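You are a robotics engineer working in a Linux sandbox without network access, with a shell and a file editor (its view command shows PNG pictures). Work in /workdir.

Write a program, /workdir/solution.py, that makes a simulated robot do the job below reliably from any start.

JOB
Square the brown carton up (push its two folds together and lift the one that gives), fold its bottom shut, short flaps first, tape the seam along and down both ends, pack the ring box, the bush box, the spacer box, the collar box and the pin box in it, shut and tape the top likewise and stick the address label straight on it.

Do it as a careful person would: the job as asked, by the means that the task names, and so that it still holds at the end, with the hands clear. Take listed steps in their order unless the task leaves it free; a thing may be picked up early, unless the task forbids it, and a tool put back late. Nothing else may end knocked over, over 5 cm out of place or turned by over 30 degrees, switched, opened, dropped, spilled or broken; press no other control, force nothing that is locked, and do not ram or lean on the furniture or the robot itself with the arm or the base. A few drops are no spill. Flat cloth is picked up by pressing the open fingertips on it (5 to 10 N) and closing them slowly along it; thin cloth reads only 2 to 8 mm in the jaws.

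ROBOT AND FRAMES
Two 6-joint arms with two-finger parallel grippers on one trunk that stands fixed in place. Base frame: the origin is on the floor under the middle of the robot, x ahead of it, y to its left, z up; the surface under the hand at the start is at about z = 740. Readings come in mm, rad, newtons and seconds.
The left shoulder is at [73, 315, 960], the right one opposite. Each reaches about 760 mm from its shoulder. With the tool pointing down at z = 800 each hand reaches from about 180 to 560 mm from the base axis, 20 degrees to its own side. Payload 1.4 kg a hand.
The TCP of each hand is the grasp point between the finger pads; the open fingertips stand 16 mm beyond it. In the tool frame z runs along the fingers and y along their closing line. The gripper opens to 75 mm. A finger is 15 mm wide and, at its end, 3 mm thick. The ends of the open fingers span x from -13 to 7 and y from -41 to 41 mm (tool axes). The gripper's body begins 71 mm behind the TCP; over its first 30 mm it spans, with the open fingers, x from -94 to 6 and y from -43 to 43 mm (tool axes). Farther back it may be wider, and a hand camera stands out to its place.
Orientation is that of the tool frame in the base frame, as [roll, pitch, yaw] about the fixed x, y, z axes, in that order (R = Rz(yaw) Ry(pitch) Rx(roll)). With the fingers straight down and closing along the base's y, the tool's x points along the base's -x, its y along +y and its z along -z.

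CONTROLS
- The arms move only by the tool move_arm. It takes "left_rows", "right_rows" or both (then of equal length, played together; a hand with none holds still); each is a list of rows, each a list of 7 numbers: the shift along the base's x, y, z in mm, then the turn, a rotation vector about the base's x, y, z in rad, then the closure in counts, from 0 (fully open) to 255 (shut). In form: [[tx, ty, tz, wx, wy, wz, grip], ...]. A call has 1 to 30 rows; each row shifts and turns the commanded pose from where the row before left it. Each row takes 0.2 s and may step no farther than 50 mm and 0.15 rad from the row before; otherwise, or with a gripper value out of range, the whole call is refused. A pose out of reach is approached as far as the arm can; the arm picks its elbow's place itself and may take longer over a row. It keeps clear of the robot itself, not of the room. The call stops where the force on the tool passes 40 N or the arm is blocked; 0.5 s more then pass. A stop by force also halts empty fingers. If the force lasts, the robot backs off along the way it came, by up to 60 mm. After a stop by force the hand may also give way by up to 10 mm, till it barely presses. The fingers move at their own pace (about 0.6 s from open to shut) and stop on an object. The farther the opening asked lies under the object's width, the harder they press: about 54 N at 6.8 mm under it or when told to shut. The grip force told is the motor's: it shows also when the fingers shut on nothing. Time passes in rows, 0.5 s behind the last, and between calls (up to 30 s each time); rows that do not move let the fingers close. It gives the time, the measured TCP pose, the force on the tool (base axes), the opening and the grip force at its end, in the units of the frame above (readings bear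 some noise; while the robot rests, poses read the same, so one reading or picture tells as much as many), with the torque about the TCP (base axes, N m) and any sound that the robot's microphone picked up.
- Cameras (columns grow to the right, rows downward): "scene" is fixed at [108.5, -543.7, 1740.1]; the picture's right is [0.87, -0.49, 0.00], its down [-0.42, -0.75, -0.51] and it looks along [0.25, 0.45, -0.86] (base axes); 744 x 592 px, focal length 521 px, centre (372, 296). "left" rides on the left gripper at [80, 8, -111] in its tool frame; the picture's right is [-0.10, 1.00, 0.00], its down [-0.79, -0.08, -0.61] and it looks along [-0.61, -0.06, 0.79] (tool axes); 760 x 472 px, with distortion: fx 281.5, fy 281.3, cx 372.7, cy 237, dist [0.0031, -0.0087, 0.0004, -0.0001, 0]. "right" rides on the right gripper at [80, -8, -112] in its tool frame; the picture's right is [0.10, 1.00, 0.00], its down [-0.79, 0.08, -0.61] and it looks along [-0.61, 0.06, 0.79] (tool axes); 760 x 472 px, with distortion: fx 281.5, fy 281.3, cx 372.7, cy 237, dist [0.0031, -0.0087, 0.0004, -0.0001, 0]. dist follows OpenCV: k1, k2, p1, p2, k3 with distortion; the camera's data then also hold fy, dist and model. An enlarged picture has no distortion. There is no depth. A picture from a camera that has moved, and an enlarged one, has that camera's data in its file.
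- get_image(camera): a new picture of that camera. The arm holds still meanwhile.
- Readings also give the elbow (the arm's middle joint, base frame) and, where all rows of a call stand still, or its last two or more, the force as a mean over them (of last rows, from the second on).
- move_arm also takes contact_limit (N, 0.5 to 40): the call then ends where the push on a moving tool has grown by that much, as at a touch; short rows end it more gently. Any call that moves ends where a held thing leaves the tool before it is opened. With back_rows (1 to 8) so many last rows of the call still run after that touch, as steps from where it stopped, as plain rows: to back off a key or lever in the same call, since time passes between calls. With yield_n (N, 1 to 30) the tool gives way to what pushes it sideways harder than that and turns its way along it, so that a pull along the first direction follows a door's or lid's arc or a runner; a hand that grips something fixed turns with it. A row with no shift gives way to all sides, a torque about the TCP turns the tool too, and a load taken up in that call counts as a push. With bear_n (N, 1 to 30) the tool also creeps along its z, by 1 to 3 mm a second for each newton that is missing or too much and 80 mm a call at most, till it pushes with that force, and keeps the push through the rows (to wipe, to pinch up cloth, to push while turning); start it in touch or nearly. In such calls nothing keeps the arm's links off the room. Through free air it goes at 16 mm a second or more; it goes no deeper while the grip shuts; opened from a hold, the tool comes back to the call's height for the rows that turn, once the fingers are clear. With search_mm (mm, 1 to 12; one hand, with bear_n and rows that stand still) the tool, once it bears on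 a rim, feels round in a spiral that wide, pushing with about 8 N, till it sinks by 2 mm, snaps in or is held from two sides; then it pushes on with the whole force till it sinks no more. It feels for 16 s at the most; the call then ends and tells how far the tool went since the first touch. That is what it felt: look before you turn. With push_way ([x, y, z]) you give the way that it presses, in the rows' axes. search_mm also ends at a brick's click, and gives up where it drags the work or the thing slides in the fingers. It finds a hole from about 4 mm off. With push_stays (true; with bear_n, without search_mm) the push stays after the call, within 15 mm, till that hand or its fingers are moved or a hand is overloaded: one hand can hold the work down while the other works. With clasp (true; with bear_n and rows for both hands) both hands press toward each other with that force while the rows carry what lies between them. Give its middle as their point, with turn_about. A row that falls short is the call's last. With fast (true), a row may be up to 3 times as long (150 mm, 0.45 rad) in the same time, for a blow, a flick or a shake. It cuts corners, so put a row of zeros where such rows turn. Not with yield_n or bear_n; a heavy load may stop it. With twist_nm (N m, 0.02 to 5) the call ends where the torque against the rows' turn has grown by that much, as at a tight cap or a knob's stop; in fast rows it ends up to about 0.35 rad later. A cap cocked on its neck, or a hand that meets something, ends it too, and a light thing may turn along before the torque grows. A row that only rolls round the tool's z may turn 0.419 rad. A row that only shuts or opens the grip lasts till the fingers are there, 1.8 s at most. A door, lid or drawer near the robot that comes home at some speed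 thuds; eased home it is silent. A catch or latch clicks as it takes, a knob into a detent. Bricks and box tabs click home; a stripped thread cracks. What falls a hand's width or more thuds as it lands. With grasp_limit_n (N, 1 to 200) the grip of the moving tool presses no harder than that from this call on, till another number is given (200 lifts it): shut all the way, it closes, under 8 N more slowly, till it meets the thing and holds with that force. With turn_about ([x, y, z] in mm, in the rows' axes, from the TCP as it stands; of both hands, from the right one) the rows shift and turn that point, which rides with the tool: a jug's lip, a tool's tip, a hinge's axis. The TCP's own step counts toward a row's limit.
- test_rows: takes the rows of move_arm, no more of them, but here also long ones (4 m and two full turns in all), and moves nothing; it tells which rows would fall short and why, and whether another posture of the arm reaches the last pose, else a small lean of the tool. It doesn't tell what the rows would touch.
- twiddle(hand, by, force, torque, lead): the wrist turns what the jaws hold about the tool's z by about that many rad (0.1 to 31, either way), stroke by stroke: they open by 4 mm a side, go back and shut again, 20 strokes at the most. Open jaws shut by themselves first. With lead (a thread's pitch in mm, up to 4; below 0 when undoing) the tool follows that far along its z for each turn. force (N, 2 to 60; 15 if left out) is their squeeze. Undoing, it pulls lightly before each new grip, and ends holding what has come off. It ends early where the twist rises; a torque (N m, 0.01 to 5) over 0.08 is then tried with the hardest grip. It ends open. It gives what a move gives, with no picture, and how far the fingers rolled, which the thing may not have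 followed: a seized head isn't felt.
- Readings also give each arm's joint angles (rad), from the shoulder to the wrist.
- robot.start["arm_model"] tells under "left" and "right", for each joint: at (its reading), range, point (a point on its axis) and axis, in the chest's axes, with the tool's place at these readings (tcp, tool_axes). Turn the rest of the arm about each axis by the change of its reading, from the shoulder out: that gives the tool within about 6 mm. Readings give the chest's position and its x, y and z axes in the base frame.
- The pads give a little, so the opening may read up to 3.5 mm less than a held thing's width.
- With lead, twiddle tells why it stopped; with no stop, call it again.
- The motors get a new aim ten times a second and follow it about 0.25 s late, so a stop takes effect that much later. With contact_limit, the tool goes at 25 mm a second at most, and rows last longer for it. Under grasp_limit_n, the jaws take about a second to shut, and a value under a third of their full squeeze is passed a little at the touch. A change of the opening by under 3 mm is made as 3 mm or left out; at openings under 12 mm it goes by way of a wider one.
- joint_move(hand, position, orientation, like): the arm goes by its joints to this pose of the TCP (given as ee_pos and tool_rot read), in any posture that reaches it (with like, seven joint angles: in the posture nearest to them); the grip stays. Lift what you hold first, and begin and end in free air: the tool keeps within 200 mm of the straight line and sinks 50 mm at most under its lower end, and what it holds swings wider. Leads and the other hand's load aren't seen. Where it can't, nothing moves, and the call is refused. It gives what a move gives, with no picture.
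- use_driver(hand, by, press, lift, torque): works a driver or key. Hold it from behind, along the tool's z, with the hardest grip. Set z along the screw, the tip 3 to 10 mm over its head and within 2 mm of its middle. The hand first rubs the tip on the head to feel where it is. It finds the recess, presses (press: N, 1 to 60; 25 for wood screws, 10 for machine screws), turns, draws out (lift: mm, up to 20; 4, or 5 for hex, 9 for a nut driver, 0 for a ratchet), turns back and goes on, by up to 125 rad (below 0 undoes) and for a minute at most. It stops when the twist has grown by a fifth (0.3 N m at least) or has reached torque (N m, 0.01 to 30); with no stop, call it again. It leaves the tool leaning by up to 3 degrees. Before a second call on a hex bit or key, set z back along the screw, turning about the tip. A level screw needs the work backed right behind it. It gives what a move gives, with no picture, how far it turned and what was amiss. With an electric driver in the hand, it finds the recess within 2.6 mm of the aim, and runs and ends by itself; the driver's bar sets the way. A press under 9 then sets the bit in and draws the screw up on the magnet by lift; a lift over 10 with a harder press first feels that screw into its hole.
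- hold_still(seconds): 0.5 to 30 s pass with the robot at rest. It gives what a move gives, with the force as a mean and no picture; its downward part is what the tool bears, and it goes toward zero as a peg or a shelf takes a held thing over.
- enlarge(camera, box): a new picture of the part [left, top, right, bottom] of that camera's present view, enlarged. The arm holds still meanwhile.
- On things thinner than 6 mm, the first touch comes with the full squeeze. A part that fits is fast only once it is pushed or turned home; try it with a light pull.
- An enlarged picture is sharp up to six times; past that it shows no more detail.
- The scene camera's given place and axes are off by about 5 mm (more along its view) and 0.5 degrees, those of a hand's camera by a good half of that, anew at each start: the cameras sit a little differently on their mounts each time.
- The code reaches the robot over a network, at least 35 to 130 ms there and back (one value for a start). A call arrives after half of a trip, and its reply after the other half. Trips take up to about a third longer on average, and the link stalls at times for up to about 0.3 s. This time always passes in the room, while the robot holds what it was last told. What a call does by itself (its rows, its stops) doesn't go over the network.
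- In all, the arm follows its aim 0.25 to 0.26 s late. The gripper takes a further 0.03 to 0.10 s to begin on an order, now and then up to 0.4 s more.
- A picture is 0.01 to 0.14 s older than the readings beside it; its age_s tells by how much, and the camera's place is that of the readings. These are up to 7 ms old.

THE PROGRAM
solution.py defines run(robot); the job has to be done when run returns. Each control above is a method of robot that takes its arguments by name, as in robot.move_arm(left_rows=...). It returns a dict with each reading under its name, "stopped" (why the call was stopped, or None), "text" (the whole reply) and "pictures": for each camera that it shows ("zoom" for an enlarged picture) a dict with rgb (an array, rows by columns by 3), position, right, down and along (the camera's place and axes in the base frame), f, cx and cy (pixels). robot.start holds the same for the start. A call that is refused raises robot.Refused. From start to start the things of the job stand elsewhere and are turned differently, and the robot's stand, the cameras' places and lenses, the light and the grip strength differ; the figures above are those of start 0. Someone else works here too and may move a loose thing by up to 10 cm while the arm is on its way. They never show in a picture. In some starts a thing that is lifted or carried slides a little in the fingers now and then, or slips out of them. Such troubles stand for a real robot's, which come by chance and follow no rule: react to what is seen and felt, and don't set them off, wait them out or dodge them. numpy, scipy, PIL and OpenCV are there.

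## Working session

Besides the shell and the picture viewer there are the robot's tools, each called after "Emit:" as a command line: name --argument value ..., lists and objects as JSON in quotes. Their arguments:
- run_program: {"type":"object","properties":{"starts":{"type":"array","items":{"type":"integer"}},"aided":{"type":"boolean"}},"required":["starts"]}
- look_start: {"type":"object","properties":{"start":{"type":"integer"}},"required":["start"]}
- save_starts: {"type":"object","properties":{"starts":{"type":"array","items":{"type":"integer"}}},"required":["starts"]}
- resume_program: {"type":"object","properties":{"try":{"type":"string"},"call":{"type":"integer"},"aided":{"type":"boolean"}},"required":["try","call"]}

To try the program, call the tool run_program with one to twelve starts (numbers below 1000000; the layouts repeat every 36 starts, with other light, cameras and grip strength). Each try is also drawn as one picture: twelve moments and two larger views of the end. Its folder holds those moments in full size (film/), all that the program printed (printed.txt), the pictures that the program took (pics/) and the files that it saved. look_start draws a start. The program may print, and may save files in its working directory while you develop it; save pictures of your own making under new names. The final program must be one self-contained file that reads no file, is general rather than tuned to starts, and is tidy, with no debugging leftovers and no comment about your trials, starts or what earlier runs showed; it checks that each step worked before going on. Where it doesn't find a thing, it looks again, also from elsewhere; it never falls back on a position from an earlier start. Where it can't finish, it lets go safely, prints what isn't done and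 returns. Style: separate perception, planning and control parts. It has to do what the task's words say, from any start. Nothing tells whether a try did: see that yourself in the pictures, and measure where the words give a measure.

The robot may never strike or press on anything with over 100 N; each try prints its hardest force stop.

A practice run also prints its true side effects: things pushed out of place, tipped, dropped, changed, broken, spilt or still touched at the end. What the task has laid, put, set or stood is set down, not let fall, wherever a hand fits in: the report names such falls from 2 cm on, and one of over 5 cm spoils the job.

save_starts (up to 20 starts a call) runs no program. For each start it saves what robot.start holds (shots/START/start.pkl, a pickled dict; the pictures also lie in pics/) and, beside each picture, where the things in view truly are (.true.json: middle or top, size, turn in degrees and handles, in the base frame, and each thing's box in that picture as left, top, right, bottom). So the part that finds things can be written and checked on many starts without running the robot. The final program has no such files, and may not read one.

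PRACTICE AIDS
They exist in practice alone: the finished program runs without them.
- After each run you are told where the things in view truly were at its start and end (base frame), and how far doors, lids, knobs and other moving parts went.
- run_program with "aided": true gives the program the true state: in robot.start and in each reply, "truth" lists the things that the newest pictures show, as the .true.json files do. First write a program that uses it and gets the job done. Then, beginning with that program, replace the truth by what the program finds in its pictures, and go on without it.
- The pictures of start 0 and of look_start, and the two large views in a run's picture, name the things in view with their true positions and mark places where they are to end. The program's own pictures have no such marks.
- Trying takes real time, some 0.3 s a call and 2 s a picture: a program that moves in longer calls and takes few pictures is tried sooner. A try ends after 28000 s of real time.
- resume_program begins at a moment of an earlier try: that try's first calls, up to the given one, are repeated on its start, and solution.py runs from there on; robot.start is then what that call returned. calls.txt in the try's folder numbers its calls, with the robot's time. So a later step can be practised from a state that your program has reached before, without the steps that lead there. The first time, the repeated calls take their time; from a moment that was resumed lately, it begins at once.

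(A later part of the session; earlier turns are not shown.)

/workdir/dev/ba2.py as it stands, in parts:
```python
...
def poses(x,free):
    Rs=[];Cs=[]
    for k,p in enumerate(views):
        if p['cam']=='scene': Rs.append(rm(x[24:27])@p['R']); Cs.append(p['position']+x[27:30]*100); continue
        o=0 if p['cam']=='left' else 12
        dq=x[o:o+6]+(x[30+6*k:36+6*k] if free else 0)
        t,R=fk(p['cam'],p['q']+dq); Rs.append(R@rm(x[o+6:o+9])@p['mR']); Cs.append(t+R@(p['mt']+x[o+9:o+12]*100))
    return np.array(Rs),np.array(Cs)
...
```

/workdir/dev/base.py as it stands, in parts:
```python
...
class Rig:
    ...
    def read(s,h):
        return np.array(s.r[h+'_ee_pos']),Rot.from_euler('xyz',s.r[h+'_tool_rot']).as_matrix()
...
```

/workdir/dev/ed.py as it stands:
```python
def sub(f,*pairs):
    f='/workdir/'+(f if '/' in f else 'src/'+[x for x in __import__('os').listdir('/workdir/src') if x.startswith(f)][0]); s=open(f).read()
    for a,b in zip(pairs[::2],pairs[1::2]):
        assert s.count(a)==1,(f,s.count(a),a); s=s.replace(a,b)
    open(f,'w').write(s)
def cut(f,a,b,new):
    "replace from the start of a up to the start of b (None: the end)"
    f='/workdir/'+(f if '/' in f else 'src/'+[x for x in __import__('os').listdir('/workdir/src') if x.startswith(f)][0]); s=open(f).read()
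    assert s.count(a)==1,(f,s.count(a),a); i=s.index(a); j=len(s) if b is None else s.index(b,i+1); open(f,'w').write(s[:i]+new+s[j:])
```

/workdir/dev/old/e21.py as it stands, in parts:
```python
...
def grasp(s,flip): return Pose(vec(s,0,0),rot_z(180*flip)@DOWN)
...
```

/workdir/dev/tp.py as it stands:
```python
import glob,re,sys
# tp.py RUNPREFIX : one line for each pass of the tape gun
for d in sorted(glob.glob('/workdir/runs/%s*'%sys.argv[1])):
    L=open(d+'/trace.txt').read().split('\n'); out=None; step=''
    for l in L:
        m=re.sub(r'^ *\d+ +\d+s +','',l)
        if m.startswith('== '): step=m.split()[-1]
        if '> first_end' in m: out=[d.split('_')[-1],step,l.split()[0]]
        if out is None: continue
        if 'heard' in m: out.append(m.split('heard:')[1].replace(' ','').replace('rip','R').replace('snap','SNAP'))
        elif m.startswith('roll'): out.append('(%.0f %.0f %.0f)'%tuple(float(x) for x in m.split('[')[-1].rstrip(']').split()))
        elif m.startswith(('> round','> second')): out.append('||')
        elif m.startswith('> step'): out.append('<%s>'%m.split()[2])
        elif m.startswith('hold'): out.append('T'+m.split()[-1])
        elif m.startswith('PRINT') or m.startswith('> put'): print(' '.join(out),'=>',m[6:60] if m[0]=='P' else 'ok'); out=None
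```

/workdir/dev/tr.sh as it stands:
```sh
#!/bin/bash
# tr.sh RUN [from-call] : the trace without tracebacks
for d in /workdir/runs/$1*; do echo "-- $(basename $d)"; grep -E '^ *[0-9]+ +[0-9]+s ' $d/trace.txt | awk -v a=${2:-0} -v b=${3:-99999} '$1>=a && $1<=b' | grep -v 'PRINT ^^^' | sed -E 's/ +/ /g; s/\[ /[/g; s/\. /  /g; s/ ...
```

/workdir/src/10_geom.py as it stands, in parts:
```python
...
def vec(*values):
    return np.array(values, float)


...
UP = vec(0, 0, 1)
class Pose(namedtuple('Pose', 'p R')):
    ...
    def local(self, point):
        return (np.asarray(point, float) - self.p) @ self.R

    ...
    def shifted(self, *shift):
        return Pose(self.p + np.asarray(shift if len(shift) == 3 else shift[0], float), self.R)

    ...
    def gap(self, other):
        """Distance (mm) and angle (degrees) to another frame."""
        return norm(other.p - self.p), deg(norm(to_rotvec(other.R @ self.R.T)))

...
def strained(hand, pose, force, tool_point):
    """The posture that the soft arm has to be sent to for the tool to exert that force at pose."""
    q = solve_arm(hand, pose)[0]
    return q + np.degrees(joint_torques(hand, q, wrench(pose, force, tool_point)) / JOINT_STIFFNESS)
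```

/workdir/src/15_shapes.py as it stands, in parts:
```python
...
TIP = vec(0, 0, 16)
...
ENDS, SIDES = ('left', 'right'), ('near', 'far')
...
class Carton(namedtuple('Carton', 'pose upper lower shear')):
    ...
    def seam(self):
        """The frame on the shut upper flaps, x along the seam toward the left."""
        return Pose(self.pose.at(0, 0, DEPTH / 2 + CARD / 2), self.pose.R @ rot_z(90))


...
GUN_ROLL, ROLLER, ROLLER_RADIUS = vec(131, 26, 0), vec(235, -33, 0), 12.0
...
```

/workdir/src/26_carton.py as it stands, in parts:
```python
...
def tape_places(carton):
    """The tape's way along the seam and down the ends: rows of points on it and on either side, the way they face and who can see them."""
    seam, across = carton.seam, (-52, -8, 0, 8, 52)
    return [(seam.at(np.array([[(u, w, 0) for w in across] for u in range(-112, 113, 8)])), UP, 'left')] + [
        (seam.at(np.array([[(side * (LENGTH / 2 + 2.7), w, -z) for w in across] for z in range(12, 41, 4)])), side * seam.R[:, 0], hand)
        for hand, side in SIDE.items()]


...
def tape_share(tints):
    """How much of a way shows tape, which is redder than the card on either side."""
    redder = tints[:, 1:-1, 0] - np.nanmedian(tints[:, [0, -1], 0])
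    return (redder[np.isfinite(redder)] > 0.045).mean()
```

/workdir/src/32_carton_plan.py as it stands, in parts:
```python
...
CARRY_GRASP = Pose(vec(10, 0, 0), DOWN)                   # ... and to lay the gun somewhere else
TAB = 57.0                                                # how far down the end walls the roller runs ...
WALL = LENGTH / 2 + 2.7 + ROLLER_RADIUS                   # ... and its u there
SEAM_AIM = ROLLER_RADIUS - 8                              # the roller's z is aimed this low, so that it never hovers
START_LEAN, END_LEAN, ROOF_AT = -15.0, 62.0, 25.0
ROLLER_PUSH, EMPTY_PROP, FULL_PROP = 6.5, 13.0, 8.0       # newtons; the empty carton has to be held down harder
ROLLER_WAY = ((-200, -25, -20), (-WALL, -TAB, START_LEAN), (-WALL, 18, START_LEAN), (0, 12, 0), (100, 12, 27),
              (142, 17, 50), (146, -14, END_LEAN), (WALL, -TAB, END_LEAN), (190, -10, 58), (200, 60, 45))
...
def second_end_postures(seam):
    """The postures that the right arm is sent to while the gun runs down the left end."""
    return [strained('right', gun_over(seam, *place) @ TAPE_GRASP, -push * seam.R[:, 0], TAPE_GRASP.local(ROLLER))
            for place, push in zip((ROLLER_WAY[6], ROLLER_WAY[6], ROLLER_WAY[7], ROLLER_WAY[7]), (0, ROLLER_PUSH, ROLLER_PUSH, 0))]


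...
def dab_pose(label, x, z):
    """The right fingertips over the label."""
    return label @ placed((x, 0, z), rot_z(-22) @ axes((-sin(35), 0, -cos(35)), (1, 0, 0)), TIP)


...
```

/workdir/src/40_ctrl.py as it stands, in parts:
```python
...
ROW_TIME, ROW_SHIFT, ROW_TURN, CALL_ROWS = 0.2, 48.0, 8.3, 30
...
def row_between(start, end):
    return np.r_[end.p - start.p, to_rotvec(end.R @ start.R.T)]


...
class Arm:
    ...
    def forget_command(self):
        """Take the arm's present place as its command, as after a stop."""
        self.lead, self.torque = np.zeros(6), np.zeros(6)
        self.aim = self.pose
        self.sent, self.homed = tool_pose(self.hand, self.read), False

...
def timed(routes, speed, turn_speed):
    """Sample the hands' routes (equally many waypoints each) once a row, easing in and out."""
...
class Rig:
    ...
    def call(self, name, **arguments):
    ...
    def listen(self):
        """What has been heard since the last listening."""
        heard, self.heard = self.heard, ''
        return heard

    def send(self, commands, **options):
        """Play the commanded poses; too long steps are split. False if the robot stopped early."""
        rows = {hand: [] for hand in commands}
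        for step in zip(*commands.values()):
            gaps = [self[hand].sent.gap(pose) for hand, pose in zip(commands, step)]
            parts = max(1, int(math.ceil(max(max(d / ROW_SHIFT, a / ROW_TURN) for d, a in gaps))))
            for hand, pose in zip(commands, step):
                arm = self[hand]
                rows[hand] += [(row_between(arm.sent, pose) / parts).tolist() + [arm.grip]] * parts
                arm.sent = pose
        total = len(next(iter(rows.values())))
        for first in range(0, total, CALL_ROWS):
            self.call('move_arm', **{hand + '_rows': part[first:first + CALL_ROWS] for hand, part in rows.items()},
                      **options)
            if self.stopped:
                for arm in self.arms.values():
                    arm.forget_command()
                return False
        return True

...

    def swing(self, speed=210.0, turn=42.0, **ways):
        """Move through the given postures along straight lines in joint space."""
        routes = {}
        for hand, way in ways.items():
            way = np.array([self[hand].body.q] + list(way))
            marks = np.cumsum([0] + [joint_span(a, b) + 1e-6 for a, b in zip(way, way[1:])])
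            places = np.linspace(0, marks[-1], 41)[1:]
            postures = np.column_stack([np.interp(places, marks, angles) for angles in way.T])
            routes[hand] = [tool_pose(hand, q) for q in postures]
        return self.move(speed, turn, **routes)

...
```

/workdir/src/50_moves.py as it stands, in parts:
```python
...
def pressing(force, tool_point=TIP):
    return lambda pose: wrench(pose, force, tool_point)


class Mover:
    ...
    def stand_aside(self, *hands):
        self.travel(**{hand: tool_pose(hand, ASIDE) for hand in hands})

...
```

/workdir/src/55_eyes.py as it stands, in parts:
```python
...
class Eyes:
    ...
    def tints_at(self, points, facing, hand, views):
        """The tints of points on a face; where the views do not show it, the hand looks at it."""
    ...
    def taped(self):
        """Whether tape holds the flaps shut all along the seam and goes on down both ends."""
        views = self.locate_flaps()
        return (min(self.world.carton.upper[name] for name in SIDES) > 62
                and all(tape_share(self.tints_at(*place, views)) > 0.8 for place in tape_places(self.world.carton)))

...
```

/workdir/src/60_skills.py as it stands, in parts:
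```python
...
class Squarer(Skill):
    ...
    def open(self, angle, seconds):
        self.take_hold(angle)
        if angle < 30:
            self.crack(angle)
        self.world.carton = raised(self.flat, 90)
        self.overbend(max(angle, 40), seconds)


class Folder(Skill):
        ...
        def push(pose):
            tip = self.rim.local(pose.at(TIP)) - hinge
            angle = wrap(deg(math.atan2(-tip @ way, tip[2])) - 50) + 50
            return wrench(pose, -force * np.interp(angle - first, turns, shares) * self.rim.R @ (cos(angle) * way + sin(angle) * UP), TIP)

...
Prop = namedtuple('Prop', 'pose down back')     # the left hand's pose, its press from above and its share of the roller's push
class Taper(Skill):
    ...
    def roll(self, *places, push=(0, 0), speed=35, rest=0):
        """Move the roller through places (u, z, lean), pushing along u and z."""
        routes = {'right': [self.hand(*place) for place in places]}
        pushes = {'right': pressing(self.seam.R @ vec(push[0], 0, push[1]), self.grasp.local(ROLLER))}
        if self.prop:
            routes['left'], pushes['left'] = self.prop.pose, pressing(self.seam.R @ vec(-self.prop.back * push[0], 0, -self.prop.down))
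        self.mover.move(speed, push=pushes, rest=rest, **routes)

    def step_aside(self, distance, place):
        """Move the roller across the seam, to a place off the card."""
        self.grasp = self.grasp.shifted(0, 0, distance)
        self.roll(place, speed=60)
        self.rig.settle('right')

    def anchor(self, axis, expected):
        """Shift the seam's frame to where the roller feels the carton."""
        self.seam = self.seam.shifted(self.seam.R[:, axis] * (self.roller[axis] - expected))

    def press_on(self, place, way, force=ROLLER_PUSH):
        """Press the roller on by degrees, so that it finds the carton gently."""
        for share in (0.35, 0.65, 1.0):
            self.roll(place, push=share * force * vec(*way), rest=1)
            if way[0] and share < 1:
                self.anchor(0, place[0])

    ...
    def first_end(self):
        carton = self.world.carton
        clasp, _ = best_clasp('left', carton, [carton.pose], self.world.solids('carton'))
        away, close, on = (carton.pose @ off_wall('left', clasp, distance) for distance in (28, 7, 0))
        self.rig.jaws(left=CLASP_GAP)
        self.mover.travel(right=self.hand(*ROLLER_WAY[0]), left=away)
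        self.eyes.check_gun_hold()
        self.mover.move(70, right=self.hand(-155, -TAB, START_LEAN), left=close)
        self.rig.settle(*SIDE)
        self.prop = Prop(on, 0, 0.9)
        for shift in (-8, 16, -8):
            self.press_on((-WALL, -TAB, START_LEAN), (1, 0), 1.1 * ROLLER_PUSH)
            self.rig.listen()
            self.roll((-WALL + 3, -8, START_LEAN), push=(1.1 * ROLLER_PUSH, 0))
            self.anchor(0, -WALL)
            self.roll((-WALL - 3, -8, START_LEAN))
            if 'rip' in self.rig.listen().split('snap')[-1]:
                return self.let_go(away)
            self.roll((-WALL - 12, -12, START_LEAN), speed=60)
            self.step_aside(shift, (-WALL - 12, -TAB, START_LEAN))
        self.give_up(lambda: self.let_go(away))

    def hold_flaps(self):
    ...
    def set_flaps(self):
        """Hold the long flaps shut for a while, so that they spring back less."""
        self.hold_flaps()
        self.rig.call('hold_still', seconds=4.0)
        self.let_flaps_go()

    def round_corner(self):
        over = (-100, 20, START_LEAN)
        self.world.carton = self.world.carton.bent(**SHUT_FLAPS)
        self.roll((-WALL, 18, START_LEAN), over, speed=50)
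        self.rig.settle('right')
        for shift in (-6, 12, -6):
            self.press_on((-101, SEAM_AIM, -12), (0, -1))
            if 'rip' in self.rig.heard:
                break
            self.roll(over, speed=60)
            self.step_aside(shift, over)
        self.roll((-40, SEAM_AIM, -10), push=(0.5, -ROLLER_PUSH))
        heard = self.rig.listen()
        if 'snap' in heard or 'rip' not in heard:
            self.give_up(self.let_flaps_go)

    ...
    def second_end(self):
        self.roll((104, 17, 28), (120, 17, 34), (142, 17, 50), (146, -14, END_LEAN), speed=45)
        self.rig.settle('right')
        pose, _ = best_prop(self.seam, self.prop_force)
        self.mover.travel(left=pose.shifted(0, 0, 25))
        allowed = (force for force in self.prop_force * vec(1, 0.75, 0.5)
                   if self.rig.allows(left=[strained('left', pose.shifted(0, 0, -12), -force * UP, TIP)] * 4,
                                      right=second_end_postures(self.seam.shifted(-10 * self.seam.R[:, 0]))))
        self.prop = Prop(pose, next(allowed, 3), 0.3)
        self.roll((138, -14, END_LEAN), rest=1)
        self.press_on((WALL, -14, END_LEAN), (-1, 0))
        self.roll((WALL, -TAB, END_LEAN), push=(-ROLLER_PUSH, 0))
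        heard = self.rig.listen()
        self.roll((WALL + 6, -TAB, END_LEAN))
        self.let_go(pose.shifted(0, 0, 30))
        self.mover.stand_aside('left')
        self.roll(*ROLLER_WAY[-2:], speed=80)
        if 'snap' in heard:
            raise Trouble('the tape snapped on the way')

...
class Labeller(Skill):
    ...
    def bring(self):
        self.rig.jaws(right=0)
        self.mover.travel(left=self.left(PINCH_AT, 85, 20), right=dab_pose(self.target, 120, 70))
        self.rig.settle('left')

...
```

```bash
cd /workdir; sed -n 1,143p src/30_plan.py; grep -n "def body_solids" -B2 -A12 src/*.py | head -60; grep -h "other arm" runs/09[0-4]*/trace.txt | cut -c12-170 | sort | uniq -c | sort -rn | head -12
```

```text
# =============================================================================
# Planning: free space and ways through it
# =============================================================================

Body = namedtuple('Body', 'hand q gap carried')        # carried: solids in the tool frame


def body_points(body):
    return np.vstack([hand_points(body.gap)] + [solid.points(20.0) for solid in body.carried])


def body_solids(body):
    tool = tool_pose(body.hand, body.q)
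    return arm_solids(body.hand, body.q, body.gap) + [solid._replace(pose=tool @ solid.pose) for solid in body.carried]


def room_at(hand, q, on_tool, solids):
    """How far the arm is from the solids and the table, and its hand from the shoulders."""
    points = arm_points(hand, q, on_tool)
    return min(clearance(points, solids), points[:, 2].min() - TABLE, clearance(points[:len(on_tool)], SHOULDERS))


def margin(hand, poses):
    return min(solve_arm(hand, pose)[1] for pose in poses)


def joint_span(q0, q1):
    """Roughly how far any part of the arm moves between two postures (mm)."""
    return float(np.abs(q1 - q0) @ vec(8, 7, 6, 4, 3.5, 2.5))


def joint_line(q0, q1, step=30.0):
    count = int(joint_span(q0, q1) / step) + 1
    return [q0 + (q1 - q0) * (i + 1) / count for i in range(count)]


def plan_way(body, goal, solids, wanted=28.0):
    """Postures from the body's to the goal posture that keep clear of the solids, or None."""
    hand, start, on_tool = body.hand, body.q, body_points(body)
    ends = [(q, room_at(hand, q, on_tool, solids) - 2) for q in (start, goal)]

    def free(q):
        needed = min([wanted] + [room + 0.08 * joint_span(q, end) for end, room in ends])
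        return room_at(hand, q, on_tool, solids) >= needed

    def passable(q0, q1):
        line = joint_line(q0, q1)
        return all(free(q) for q in line[2::5] + [q for i, q in enumerate(line) if i % 5 != 2])

    if passable(start, goal):
        return [goal]
    dice = np.random.default_rng(0)
    trees = [[(start, [start])], [(goal, [goal])]]
    for attempt in range(900):
        grown, other = trees[attempt % 2], trees[1 - attempt % 2]
        spread = 0.4 + attempt / 150
        q = start + (goal - start) * dice.uniform(-0.1, 1.1) if attempt % 4 < 2 else grown[dice.integers(len(grown))][0]
        q = q + spread * (dice.normal(size=6) * vec(12, 14, 16, 18, 10, 10) - vec(0, 10, 0, 0, 0, 0))
        q = np.clip(q, np.maximum(LIMITS[:, 0] + 8, vec(-80, -25, 35, -90, 0, -120)), LIMITS[:, 1] - 8)
        near, trail = min(grown, key=lambda node: joint_span(node[0], q))
        if not free(q) or not passable(near, q):
            continue
        grown.append((q, trail + [q]))
        for end, rest in sorted(other, key=lambda node: joint_span(node[0], q))[:2]:
            if passable(q, end):
                way = trail + [q] + rest[::-1]
                return shortened(way[::-1] if attempt % 2 else way, passable)[1:]
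    return None


def shortened(way, passable):
    """The way with its corners cut wherever that is passable."""
    for _ in range(2):
        way = [q for a, b in zip(way, way[1:]) for q in (a, (a + b) / 2)] + way[-1:]
        out, i = way[:1], 0
        while i < len(way) - 1:
            i = next(j for j in range(len(way) - 1, i, -1) if j == i + 1 or passable(way[i], way[j]))
            out.append(way[i])
        way = out[::-1]
    return way


class Sweep(namedtuple('Sweep', 'spare points')):
    """The space that a step takes, and the least room (mm) that the robot itself leaves for it."""

    def __or__(self, other):
        return Sweep(min(self.spare, other.spare), np.vstack([self.points, other.points]))

    def room(self, solids):
        return min(self.spare, clearance(self.points, solids))


def sweep(solids=(), on_tool=None, **poses):
    """The sweep of the solids and of the hands at their poses."""
    on_tool = hand_points(20) if on_tool is None else on_tool
    room, points = math.inf, [solid.points(22.0) for solid in solids]
    for hand, line in poses.items():
        for pose in line:
            q, spare = solve_arm(hand, pose)
            room = min(room, 2.5 * spare, clearance(pose.at(on_tool), SHOULDERS))
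            points.append(arm_points(hand, q, on_tool))
    return Sweep(room, np.vstack(points))


def best_of(options, judge, enough):
    """The option (cost, choice) for which judge(choice), up to enough, is most above the cost; and that judgement."""
    best = (-math.inf, None, -math.inf)
    for cost, choice in sorted(options, key=lambda option: option[0]):
        if enough - cost <= best[0]:
            break
        worth = judge(choice)
        best = max(best, (min(worth, enough) - cost, choice, worth), key=lambda option: option[0])
    return best[1:]


Lens = namedtuple('Lens', 'mount f')


def lookout(body, camera, points, facing, solids, distance, shunned=()):
    """A tool pose, quick to get to, from which the hand's camera sees the points; it keeps from the shunned eyes."""
    middle, options = points.mean(axis=0), []
    for azimuth, elevation, scale in product(range(0, 360, 20), (30, 42, 54, 66, 80), (0.8, 1.0, 1.25)):
        way = rot_z(azimuth) @ vec(cos(elevation), 0, sin(elevation))
        eye, seen = middle + scale * distance * way, None
        for roll in range(0, 360, 30):
            pose = Pose(eye, axes(-way, UP) @ rot_z(roll) @ rot_x(-22))
            q, spare = solve_arm(body.hand, pose @ camera.mount.inverse())
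            if spare > 6:
                if seen is None:
                    sight = (eye - points) / np.linalg.norm(eye - points, axis=1, keepdims=True)
                    seen = ramp((sight * facing).sum(axis=1), 0.1, 0.55) * ~hidden(eye, points, solids)
                local = pose.local(points)
                column, row = (camera.f * local[:, :2] / np.maximum(local[:, 2:], 1)).T
                shown = (np.abs(column) < 350) & (row > -225) & (row < np.clip(np.abs(column) - 150, -55, 80))
                cost = joint_span(body.q, q) / 45 + 8 * scale + sum(max(0, 40 - norm(eye - other) / 5) for other in shunned)
                options.append((cost - 100 * (seen * shown).mean(), q))
    on_tool = body_points(body)
    q, room = best_of(options, lambda q: 5 * room_at(body.hand, q, on_tool, solids), 200)
    if room < 50:
        raise Trouble('the %s hand finds no place to look from' % body.hand)
    return tool_pose(body.hand, q)
src/30_plan.py-12-
src/30_plan.py-13-
src/30_plan.py:14:def body_solids(body):
src/30_plan.py-15-    tool = tool_pose(body.hand, body.q)
src/30_plan.py-16-    return arm_solids(body.hand, body.q, body.gap) + [solid._replace(pose=tool @ solid.pose) for solid in body.carried]
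src/30_plan.py-17-
src/30_plan.py-18-
src/30_plan.py-19-def room_at(hand, q, on_tool, solids):
src/30_plan.py-20-    """How far the arm is from the solids and the table, and its hand from the shoulders."""
src/30_plan.py-21-    points = arm_points(hand, q, on_tool)
src/30_plan.py-22-    return min(clearance(points, solids), points[:, 2].min() - TABLE, clearance(points[:len(on_tool)], SHOULDERS))
src/30_plan.py-23-
src/30_plan.py-24-
src/30_plan.py-25-def margin(hand, poses):
src/30_plan.py-26-    return min(solve_arm(hand, pose)[1] for pose in poses)
      2    ! right hand out of reach, approached as far as the arm can: row 2 (row 2: the arm would meet the other arm; short by 6.0 mm and 0.017 rad)
      1    ! right hand out of reach, approached as far as the arm can: row 6 (row 6: the arm would meet the other arm; short by 6.0 mm and 0.0 rad)
      1    ! right hand out of reach, approached as far as the arm can: row 3 (row 3: the arm would meet the other arm; short by 6.0 mm and 0.017 rad)
      1    ! right hand out of reach, approached as far as the arm can: row 3 (row 3: the arm would meet the other arm; short by 5.0 mm and 0.017 rad)
      1    ! right hand out of reach, approached as far as the arm can: row 3 (row 3: the arm would meet the other arm; short by 3.0 mm and 0.017 rad)
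      1    ! right hand out of reach, approached as far as the arm can: row 2 (row 2: the arm would meet the other arm; short by 8.0 mm and 0.017 rad)
      1    ! right hand out of reach, approached as far as the arm can: row 2 (row 2: the arm would meet the other arm; short by 7.0 mm and 0.017 rad)
      1    ! right hand out of reach, approached as far as the arm can: row 2 (row 2: the arm would meet the other arm; short by 4.0 mm and 0.017 rad)
      1    ! left hand out of reach, approached as far as the arm can: row 20 (row 20: the arm would meet the other arm; short by 17.0 mm and 0.035 rad)
      1    ! left hand out of reach, approached as far as the arm can: row 1 (row 1: the arm would meet the other arm; short by 8.0 mm and 0.0 rad)
```

```bash
cd /workdir; grep -h "  test " runs/*/trace.txt | cut -c12-200 | sed 's/[0-9.]\+/N/g' | sort | uniq -c | sort -rn | head; grep -n "def arm_solids" -A14 src/*.py; grep -n "^class Block" -A32 src/*.py | head -90; head -20 src/10_geom.py
```

```text
     50    test every row is in reach
src/15_shapes.py:142:def arm_solids(hand, q, gap):
src/15_shapes.py-143-    links = arm_links(hand, q)
src/15_shapes.py-144-    fingers = [block(links[-1], (x, side * gap / 2, top), (6, side * (gap / 2 + thick), end))
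src/15_shapes.py-145-               for top, end, x, thick in ((-5, 16, -24, 8), (-30, -5, -52, 17), (-55, -30, -92, 23))
src/15_shapes.py-146-               for side in (1, -1)]
src/15_shapes.py-147-    return link_solids(links) + palm_solids(links[-1]) + fingers
src/15_shapes.py-148-
src/15_shapes.py-149-
src/15_shapes.py-150-# ----------------------------------------------------------------------------- the things of the job
src/15_shapes.py-151-
src/15_shapes.py-152-LENGTH, WIDTH, DEPTH, FLAP, CARD = 240.0, 170.0, 101.0, 86.0, 3.7
src/15_shapes.py-153-ENDS, SIDES = ('left', 'right'), ('near', 'far')
src/15_shapes.py-154-FLAP_TURN = {'far': 0, 'left': 90, 'near': 180, 'right': 270}
src/15_shapes.py-155-SHUT_FLAPS = dict.fromkeys(FLAP_TURN, 90.0)
src/15_shapes.py-156-STRAIGHT_FLAPS = dict.fromkeys(FLAP_TURN, 0.0)
src/15_shapes.py:15:class Block(namedtuple('Block', 'pose half')):
src/15_shapes.py-16-    def distance(self, points):
src/15_shapes.py-17-        return signed_distance(*(np.abs(self.pose.local(points)) - self.half).T).T
src/15_shapes.py-18-
src/15_shapes.py-19-    @property
src/15_shapes.py-20-    def reach(self):
src/15_shapes.py-21-        return norm(self.half)
src/15_shapes.py-22-
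src/15_shapes.py-23-    @property
src/15_shapes.py-24-    def corners(self):
src/15_shapes.py-25-        return self.pose.at(CORNERS * self.half)
src/15_shapes.py-26-
src/15_shapes.py-27-    def points(self, step=16.0):
src/15_shapes.py-28-        return self.pose.at(shell(-self.half, self.half, step))
src/15_shapes.py-29-
src/15_shapes.py-30-
src/15_shapes.py-31-class Drum(namedtuple('Drum', 'pose radius half')):
src/15_shapes.py-32-    def distance(self, points):
src/15_shapes.py-33-        x, y, z = self.pose.local(points).T
src/15_shapes.py-34-        return signed_distance(np.hypot(x, y) - self.radius, np.abs(z) - self.half).T
src/15_shapes.py-35-
src/15_shapes.py-36-    @property
src/15_shapes.py-37-    def reach(self):
src/15_shapes.py-38-        return math.hypot(self.radius, self.half)
src/15_shapes.py-39-
src/15_shapes.py-40-    @property
src/15_shapes.py-41-    def corners(self):
src/15_shapes.py-42-        return self.points(30.0)
src/15_shapes.py-43-
src/15_shapes.py-44-    def points(self, step=16.0):
src/15_shapes.py-45-        count = max(6, int(2 * math.pi * self.radius / step))
src/15_shapes.py-46-        return self.pose.at(np.vstack([ring((0, 0, z), self.radius, count)
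src/15_shapes.py-47-                                       for z in np.linspace(-self.half, self.half, int(2 * self.half / step) + 2)]))
import math
from collections import namedtuple
from contextlib import suppress
from copy import copy
from functools import lru_cache, reduce
from itertools import combinations, product, takewhile

import cv2
import numpy as np
from scipy import ndimage, sparse
from scipy.optimize import least_squares
from scipy.spatial.transform import Rotation

# =============================================================================
# Geometry and arm kinematics (mm, base frame)
# =============================================================================

TABLE = 740.0
SIDE = {'left': 1.0, 'right': -1.0}
OTHER = {'left': 'right', 'right': 'left'}
```

```bash
cd /workdir; chmod +x dev/*.sh; cat > /tmp/e1.py <<'EOF'
exec(open('/workdir/dev/ed.py').read())
cut('40','    def send(self, commands, **options):','    def swing(self','''    def rows(self, commands):
        """Each hand's rows for the commanded poses; too long steps are split."""
        rows = {hand + '_rows': [] for hand in commands}
        for step in zip(*commands.values()):
            gaps = [self[hand].sent.gap(pose) for hand, pose in zip(commands, step)]
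            parts = max(1, int(math.ceil(max(max(d / ROW_SHIFT, a / ROW_TURN) for d, a in gaps))))
            for hand, pose in zip(commands, step):
                arm = self[hand]
                rows[hand + '_rows'] += [(row_between(arm.sent, pose) / parts).tolist() + [arm.grip]] * parts
                arm.sent = pose
        return rows

    def send(self, commands, **options):
        """Play the commanded poses. False if the robot stopped early."""
        rows = self.rows(commands)
        for first in range(0, max(map(len, rows.values())), CALL_ROWS):
            self.call('move_arm', **{name: part[first:first + CALL_ROWS] for name, part in rows.items()}, **options)
            if self.stopped:
                for arm in self.arms.values():
                    arm.forget_command()
                return False
        return True

    def commands(self, speed=150.0, turn=32.0, push=None, rest=0, **routes):
        """What to send for straight lines through the given waypoints, hands in step."""
        routes = {hand: [route] if isinstance(route, Pose) else list(route) for hand, route in routes.items()}
        longest = max(len(route) for route in routes.values())
        routes = {hand: [self[hand].aim] + route + route[-1:] * (longest - len(route))
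                  for hand, route in routes.items()}
        return {hand: self[hand].commands(path + path[-1:] * rest, (push or {}).get(hand))
                for hand, path in timed(routes, speed, turn).items()}

    def move(self, *arguments, **routes):
        return self.send(self.commands(*arguments, **routes))

    def allows(self, *arguments, **routes):
        """Whether the robot would go through with that move."""
        trial = copy(self)
        trial.arms = {hand: copy(arm) for hand, arm in self.arms.items()}
        rows = trial.rows(trial.commands(*arguments, **routes))
        return 'every row is in reach' in self.call('test_rows', **{name: part[:CALL_ROWS] for name, part in rows.items()})['text']

''')
sub('32',"TAB = 57.0                                                # how far down the end walls the roller runs ...",
 "FIRST_TAB, TAB = 52.0, 47.0                               # how far down the end walls the roller runs ...",
 "(-WALL, -TAB, START_LEAN), (-WALL, 18","(-WALL, -FIRST_TAB, START_LEAN), (-WALL, 18")
cut('60','''        routes = {'right': [self.hand(*place) for place in places]}''','    def step_aside','''        routes = {'right': [self.hand(*place) for place in places]}
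        pushes = {'right': pressing(self.seam.R @ vec(push[0], 0, push[1]), self.grasp.local(ROLLER))}
        while self.prop:
            routes['left'], pushes['left'] = self.prop.pose, pressing(self.seam.R @ vec(-self.prop.back * push[0], 0, -self.prop.down))
            if self.prop.down < 3 or self.rig.allows(speed, push=pushes, rest=rest, **routes):
                break
            self.prop = self.prop._replace(down=0.85 * self.prop.down)
        self.mover.move(speed, push=pushes, rest=rest, **routes)

''')
sub('60','''        """Move the roller through places (u, z, lean), pushing along u and z."""''',
'''        """Move the roller through places (u, z, lean), pushing along u and z.

        The left hand's press is eased as far as it takes for the robot to let the arms come so close."""''',
"right=self.hand(-155, -TAB, START_LEAN)","right=self.hand(-155, -FIRST_TAB, START_LEAN)",
'''            self.press_on((-WALL, -TAB, START_LEAN), (1, 0), 1.1 * ROLLER_PUSH)
            self.rig.listen()
            self.roll((-WALL + 3, -8, START_LEAN), push=(1.1 * ROLLER_PUSH, 0))
            self.anchor(0, -WALL)
            self.roll((-WALL - 3, -8, START_LEAN))
''','''            self.press_on((-WALL, -FIRST_TAB, START_LEAN), (1, 0), 1.1 * ROLLER_PUSH)
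            self.rig.listen()
            self.roll((-WALL + 3, -15, START_LEAN), push=(1.1 * ROLLER_PUSH, 0))
            self.anchor(0, -WALL)
            self.roll((-WALL - 3, -15, START_LEAN))
''',
'''            self.roll((-WALL - 12, -12, START_LEAN), speed=60)
            self.step_aside(shift, (-WALL - 12, -TAB, START_LEAN))''','''            self.roll((-WALL - 12, -18, START_LEAN), speed=60)
            self.step_aside(shift, (-WALL - 12, -FIRST_TAB, START_LEAN))''',
"        over = (-100, 20, START_LEAN)","        over = (-104, 20, START_LEAN)",
"self.press_on((-101, SEAM_AIM, -12), (0, -1))","self.press_on((-105, SEAM_AIM, -12), (0, -1))",
'''        allowed = (force for force in self.prop_force * vec(1, 0.75, 0.5)
                   if self.rig.allows(left=[strained('left', pose.shifted(0, 0, -12), -force * UP, TIP)] * 4,
                                      right=second_end_postures(self.seam.shifted(-10 * self.seam.R[:, 0]))))
        self.prop = Prop(pose, next(allowed, 3), 0.3)
''','''        self.prop = Prop(pose, self.prop_force, 0.35)
''',
'''        self.roll((WALL, -TAB, END_LEAN), push=(-ROLLER_PUSH, 0))
        heard = self.rig.listen()
''','''        heard = self.rig.listen()
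        self.roll((WALL, -TAB, END_LEAN), push=(-ROLLER_PUSH, 0))
''',
'''so that they spring back less."""
        self.hold_flaps()''','''so that they spring back less."""
        self.mover.stand_aside('right')
        self.hold_flaps()''',
"dab_pose(self.target, 120, 70)","dab_pose(self.target, 70, 50)")
sub('55','''        return (min(self.world.carton.upper[name] for name in SIDES) > 62
                and all(tape_share(self.tints_at(*place, views)) > 0.8 for place in tape_places(self.world.carton)))''',
'''        return all(tape_share(self.tints_at(*place, views)) > 0.8 for place in tape_places(self.world.carton))''',
'"""Whether tape holds the flaps shut all along the seam and goes on down both ends."""','"""Whether tape lies all along the seam and goes on down both ends."""')
EOF
python3 /tmp/e1.py; grep -n "def tape_places" -A16 src/*.py; grep -n "def tape_share" -A10 src/*.py; grep -n "def face_tints" -A14 src/*.py; W=200 dev/tr.sh 094_start66 | grep -n -B8 "not whole" | cut -c1-230
```

```text
src/26_carton.py:114:def tape_places(carton):
src/26_carton.py-115-    """The tape's way along the seam and down the ends: rows of points on it and on either side, the way they face and who can see them."""
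src/26_carton.py-116-    seam, across = carton.seam, (-52, -8, 0, 8, 52)
src/26_carton.py-117-    return [(seam.at(np.array([[(u, w, 0) for w in across] for u in range(-112, 113, 8)])), UP, 'left')] + [
src/26_carton.py-118-        (seam.at(np.array([[(side * (LENGTH / 2 + 2.7), w, -z) for w in across] for z in range(12, 41, 4)])), side * seam.R[:, 0], hand)
src/26_carton.py-119-        for hand, side in SIDE.items()]
src/26_carton.py-120-
src/26_carton.py-121-
src/26_carton.py-122-def face_tints(views, points, facing):
src/26_carton.py-123-    """The tints of points on a face in the best view of it, NaN where they are hidden; None if no view shows it well."""
src/26_carton.py-124-    best = (0, None)
src/26_carton.py-125-    for view in views:
src/26_carton.py-126-        pixels = view.project(points)
src/26_carton.py-127-        shown = view.shows(pixels) & ~hidden(view.pose.p, points, view.arms)
src/26_carton.py-128-        squareness = unit(view.pose.p - points.reshape(-1, 3).mean(axis=0)) @ facing
src/26_carton.py-129-        if shown.mean() > 0.7 and squareness > 0.35 and squareness * shown.mean() > best[0]:
src/26_carton.py-130-            best = (squareness * shown.mean(), np.where(shown[..., None], view.tints.at(pixels), np.nan))
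src/26_carton.py:134:def tape_share(tints):
src/26_carton.py-135-    """How much of a way shows tape, which is redder than the card on either side."""
src/26_carton.py-136-    redder = tints[:, 1:-1, 0] - np.nanmedian(tints[:, [0, -1], 0])
src/26_carton.py-137-    return (redder[np.isfinite(redder)] > 0.045).mean()
src/26_carton.py:122:def face_tints(views, points, facing):
src/26_carton.py-123-    """The tints of points on a face in the best view of it, NaN where they are hidden; None if no view shows it well."""
src/26_carton.py-124-    best = (0, None)
src/26_carton.py-125-    for view in views:
src/26_carton.py-126-        pixels = view.project(points)
src/26_carton.py-127-        shown = view.shows(pixels) & ~hidden(view.pose.p, points, view.arms)
src/26_carton.py-128-        squareness = unit(view.pose.p - points.reshape(-1, 3).mean(axis=0)) @ facing
src/26_carton.py-129-        if shown.mean() > 0.7 and squareness > 0.35 and squareness * shown.mean() > best[0]:
src/26_carton.py-130-            best = (squareness * shown.mean(), np.where(shown[..., None], view.tints.at(pixels), np.nan))
src/26_carton.py-131-    return best[1]
src/26_carton.py-132-
src/26_carton.py-133-
src/26_carton.py-134-def tape_share(tints):
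src/26_carton.py-135-    """How much of a way shows tape, which is redder than the card on either side."""
src/26_carton.py-136-    redder = tints[:, 1:-1, 0] - np.nanmedian(tints[:, [0, -1], 0])
87- 315 578s roll (134.7, -14, 62.0) [-6.5 0 ] [130.8 2.8 -16.8]
88- 316 580s ! heard: rip
89- 316 580s roll (134.7, -57.0, 62.0) (-6.5, 0) [129.3 3.1 -55.4]
90- 317 581s roll (140.7, -57.0, 62.0) [140.1 3 -58.1]
91- 320 592s ! heard: snap
92- 320 592s roll (200, 60, 45) [203.9 0.3 56.7]
93- 320 592s > put right lean 0 gap 54 [250 -360 769.]/-90
94- 333 618s carton [446.5 -61.7 46.8] z 877 up 1.00 shear -3.0 l=87 r=90 n=81 f=54 fit 0.90 moved [-2.4 -2.2 1.7] err [2 -0.9 0.5] | bb=90 fb=90 lb=95 rb=96 ft=2 lt=1 bw=92 lw=88 rw=88 0.8s
95: 333 618s PRINT tape the bottom: the tape is not whole
```

```bash
cd /workdir; python3 dev/tp.py 094 | grep " top " | cut -c1-420
```

```text
start45 top 612 T90 (-134 -2 -58) R (-135 -2 -58) SNAP,R (-133 -2 -58) SNAP,R (-133 -0 -13) (-136 1 -11) || (-98 -0 19) R (-98 -2 6) (-97 -2 6) (-97 -2 6) R (-42 -4 7) R,R,R,R (102 -4 7) || (148 -2 -15) (145 -3 -14) R (134 -1 -16) (132 -1 -16) (136 -1 -15) R (134 -1 -54) SNAP,R (139 1 -56) SNAP (205 -2 59) => ok
start50 top 683 T91 R (-137 3 -59) (-134 2 -59) (-134 2 -59) SNAP,R,R (-132 2 -18) (-134 4 -15) || (-100 2 16) R (-99 -4 10) (-100 -4 9) (-100 -4 10) R (-47 -6 9) R,R,R,R (104 -4 9) || (149 3 -18) (140 2 -17) (134 3 -19) (136 2 -20) R (135 3 -19) R,SNAP,R (135 0 -57) (141 1 -58) SNAP (204 3 57) => tape the top: the tape snapped on the way
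start50 top 765 T90 (-136 3 -64) R (-135 4 -64) (-134 2 -62) SNAP,R (-133 1 -16) (-135 2 -14) || (-102 4 14) R (-101 -2 11) (-101 -3 10) (-101 -3 10) R (-48 -4 10) R,R,R,R (101 -5 9) || R (147 3 -19) (139 1 -18) (137 2 -19) (134 2 -19) R (135 2 -19) R,SNAP,R (136 0 -58) (137 2 -58) SNAP (203 2 57) => tape the top: the tape snapped on the way
start50 top 847 T91 (-138 3 -64) R (-133 2 -64) (-135 1 -60) SNAP,R,R (-133 2 -16) (-136 2 -12) || (-101 3 14) R (-103 -2 10) (-102 -3 9) (-104 -3 9) R,R (-47 -4 9) R,R,R,R (101 -4 8) || R (146 3 -20) (140 3 -18) (136 3 -18) (134 3 -18) (134 3 -18) (135 2 -62) (138 5 -61) SNAP (205 3 54) => ok
start52 top 639 T93 (-137 -0 -57) R (-133 -0 -57) (-134 0 -56) R (-134 1 -11) (-136 2 -8) || (-100 0 20) R (-98 -2 9) (-99 -3 8) (-99 -3 8) R (-42 -3 8) R,R,R,R (103 -3 9) || R (148 1 -17) (141 1 -17) (138 1 -15) (133 1 -15) R (136 1 -13) R (135 0 -53) SNAP,R (138 3 -58) SNAP (202 2 58) => ok
start58 top 610 T90 (-133 -0 -58) R (-135 -1 -60) (-134 -1 -61) SNAP,R,R (-133 1 -17) (-136 1 -11) || (-103 -3 20) R (-104 -4 9) R (-104 -5 9) (-105 -5 9) R,R (-49 -8 8) R,R,R,R (99 -4 8) || (144 -1 -18) (136 -2 -16) (134 -2 -16) (134 -2 -16) R (134 -2 -16) R,SNAP,R (133 0 -54) (137 1 -57) SNAP (201 -2 56) => tape the top: the tape snapped on the way
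start58 top 692 T90 (-134 -0 -60) R (-134 -1 -60) (-134 -2 -60) SNAP,R,R (-133 -0 -18) (-136 1 -12) || (-104 -3 19) R (-105 -5 10) R (-106 -5 10) (-105 -6 11) R,R (-49 -9 11) R,R,R,R,R (99 -7 9) || (144 -1 -18) (137 -2 -17) (136 -2 -19) (133 -2 -18) R (135 -2 -18) R,SNAP,R (133 -1 -56) (136 -0 -58) SNAP (199 -2 58) => tape the top: the tape snapped on the way
start58 top 773 T90 (-136 -1 -60) (-134 -2 -60) R (-132 -1 -61) SNAP,R,R (-133 1 -17) (-137 0 -12) || (-105 -3 20) R (-104 -4 9) R (-104 -5 9) (-105 -5 9) R,R (-49 -9 9) R,R,R,R (99 -6 9) || (144 -0 -19) (138 -2 -17) (134 -2 -16) R (133 -3 -16) (135 -2 -15) R,SNAP,R (134 -1 -56) (137 1 -59) SNAP (200 -2 56) => tape the top: the tape snapped on the way
start58 top 854 T90 R (-134 0 -61) (-135 -1 -62) (-133 -0 -61) SNAP,R (-133 -0 -16) (-135 3 -15) || (-101 -2 18) R (-103 -5 10) (-103 -4 10) (-104 -5 10) R (-50 -10 10) R,R,R,R (99 -7 10) || (144 -1 -19) (136 -2 -18) (135 -2 -17) (133 -2 -17) R (134 -1 -16) R,SNAP,R (133 -1 -56) (137 -0 -56) SNAP (200 -1 55) => tape the top: the tape snapped on the way
start58 top 934 T90 (-136 -2 -59) (-134 -2 -60) R (-134 -2 -60) SNAP,R,R (-133 1 -18) (-136 2 -12) || (-105 -3 18) R (-104 -6 11) R (-105 -6 11) (-106 -6 12) R,R (-50 -10 11) R,R,R,R (99 -7 9) || (145 -1 -18) (137 -3 -17) (137 -3 -16) R (132 -2 -17) (135 -2 -17) R,SNAP,R (134 -1 -56) (136 1 -61) SNAP (200 -2 56) => tape the top: the tape snapped on the way
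start58 top 1014 T90 (-133 -1 -61) R (-135 -2 -60) (-132 -2 -61) SNAP,R,R (-132 3 -17) (-135 2 -13) || (-104 -3 17) (-103 -4 10) R (-104 -5 10) (-104 -5 10) R (-48 -7 9) R,R,R,R (100 -6 7) || (145 -0 -18) (138 -2 -19) (134 -1 -18) (133 -2 -19) R (134 -2 -18) R (134 0 -57) (136 2 -59) SNAP (199 -0 55) => ok
start59 top 704 T90 (-134 1 -59) R (-134 1 -60) (-134 -0 -58) SNAP,R (-132 1 -11) (-136 2 -10) || (-100 1 18) (-100 -3 12) R (-100 -4 11) (-101 -4 12) R (-43 -5 12) R,R,R,R (104 -6 11) || (147 1 -17) (138 -0 -15) (131 1 -18) R (135 1 -18) (134 1 -18) R,SNAP,R (133 1 -56) (137 3 -55) SNAP (202 0 59) => tape the top: the tape snapped on the way
start59 top 779 T89 (-135 1 -60) R (-134 0 -60) (-133 1 -58) SNAP,R (-133 0 -11) (-136 2 -10) || (-101 0 18) R (-100 -3 11) R (-100 -3 11) (-100 -4 11) R (-44 -5 11) R,R,R,R (103 -4 11) || (147 2 -16) (140 -1 -16) (132 1 -16) R (134 1 -15) (135 1 -15) R,SNAP,R (135 0 -54) (139 2 -57) SNAP (202 -1 60) => tape the top: the tape snapped on the way
start59 top 856 T89 (-134 1 -57) R (-135 -0 -56) (-133 -0 -57) SNAP,R (-130 2 -12) (-137 1 -8) || (-99 1 18) (-98 -2 11) R (-98 -2 11) (-100 -2 10) R (-43 -5 11) R,R,R,R (104 -2 10) || (148 2 -14) (139 -0 -14) (130 1 -15) (134 1 -16) R (135 2 -16) R,SNAP,R (134 1 -54) (137 3 -55) SNAP (205 -0 60) => tape the top: the tape snapped on the way
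start59 top 936 T90 R (-135 0 -56) (-134 0 -56) (-134 0 -57) SNAP,R,R (-132 1 -9) (-136 2 -7) || (-98 3 19) R (-98 -3 12) (-99 -4 12) (-100 -4 12) R (-42 -4 12) R,R,R,R (104 -3 10) || (147 2 -16) (140 2 -14) (132 2 -17) R (134 2 -16) (135 1 -16) R,SNAP,R (134 0 -53) (138 4 -58) SNAP (203 -1 59) => tape the top: the tape snapped on the way
start59 top 1028 T90 R (-136 -0 -57) (-133 1 -58) (-134 -0 -57) SNAP,R (-133 1 -10) (-137 3 -10) || (-99 1 18) R (-97 -3 11) (-98 -3 11) (-99 -3 10) R,R (-41 -4 11) R,R,R,R (106 -3 10) || (149 2 -15) (141 0 -16) (132 2 -17) R (134 1 -16) (134 1 -16) R (134 0 -54) SNAP,R (143 3 -60) SNAP (206 -1 59) => ok
start63 top 629 T89 (-134 -0 -58) R (-136 -1 -58) (-132 -2 -57) R (-130 -2 -7) (-120 6 -3) || (-98 -0 20) (-99 1 4) R (-98 1 3) (-98 0 4) R,R (-40 -0 4) R,R,R,R (101 -2 6) || (147 -0 -16) (140 -1 -17) (132 0 -15) R (134 -1 -14) (134 -2 -14) R,SNAP,R (133 0 -56) (138 3 -59) SNAP (204 -1 59) => tape the top: the tape snapped on the way
start63 top 706 T89 (-134 0 -58) R (-134 -0 -58) (-135 -0 -57) R,R (-67 17 2) (-136 -6 1) || (-99 0 21) SNAP,R (-98 1 3) (-100 1 3) (-100 1 4) R,R (-43 0 3) SNAP (-198 -0 34) => tape the top: the tape does not take
start63 top 769 T89 R (-135 -1 -57) (-135 -2 -57) (-133 -2 -57) R,R (-78 9 1) (-137 -7 2) || (-100 -2 20) SNAP,R (-98 2 2) (-98 0 3) (-98 0 2) R (-42 -1 3) SNAP (-198 -1 32) => tape the top: the tape does not take
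start63 top 911 T89 (-133 2 -57) R (-133 1 -57) (-135 0 -57) R,R (-67 17 0) (-138 -5 0) || (-101 2 20) SNAP,R (-100 5 2) (-101 2 2) (-102 2 2) R,R (-43 1 3) SNAP (-198 1 33) => tape the top: the tape does not take
start63 top 1024 T89 (-135 0 -57) R (-134 -0 -58) (-135 -0 -57) R,R (-68 18 -2) (-138 -3 -2) || (-102 -0 20) SNAP,R (-100 5 -0) (-101 3 1) (-101 4 -1) R,R (-45 1 2) SNAP (-199 0 34) => tape the top: the tape does not take
start66 top 761 T89 (-136 -1 -57) R (-134 0 -58) (-135 0 -57) R (-117 -1 1) (-121 3 -5) => tape the top: stopped in row 3 (left hand): the arm wa
start66 top 817 T89 (-136 0 -58) (-134 -0 -58) R (-134 -1 -57) R (-134 -0 -13) (-134 -0 -6) || (-100 -2 20) R (-101 -1 6) (-102 -2 6) (-101 -2 5) R,R (-44 -1 6) R,R,R,R (99 -3 8) || (146 -1 -16) (139 0 -14) (134 1 -16) R (134 0 -16) (134 0 -15) R,SNAP,R (134 -1 -55) (137 1 -57) SNAP (204 0 59) => tape the top: the tape snapped on the way
start66 top 942 T90 (-136 -1 -56) (-135 -2 -56) R (-133 -1 -56) R (-133 0 -12) (-136 0 -7) || (-101 -1 19) R (-103 -1 6) (-103 -2 6) (-103 -3 6) R,R (-47 -5 8) R,R,R,R (97 -3 7) || (146 -3 -14) (139 -2 -13) (135 -1 -14) (133 -1 -14) R (134 -1 -14) R (133 0 -54) (140 0 -57) SNAP (202 -3 58) => ok
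```

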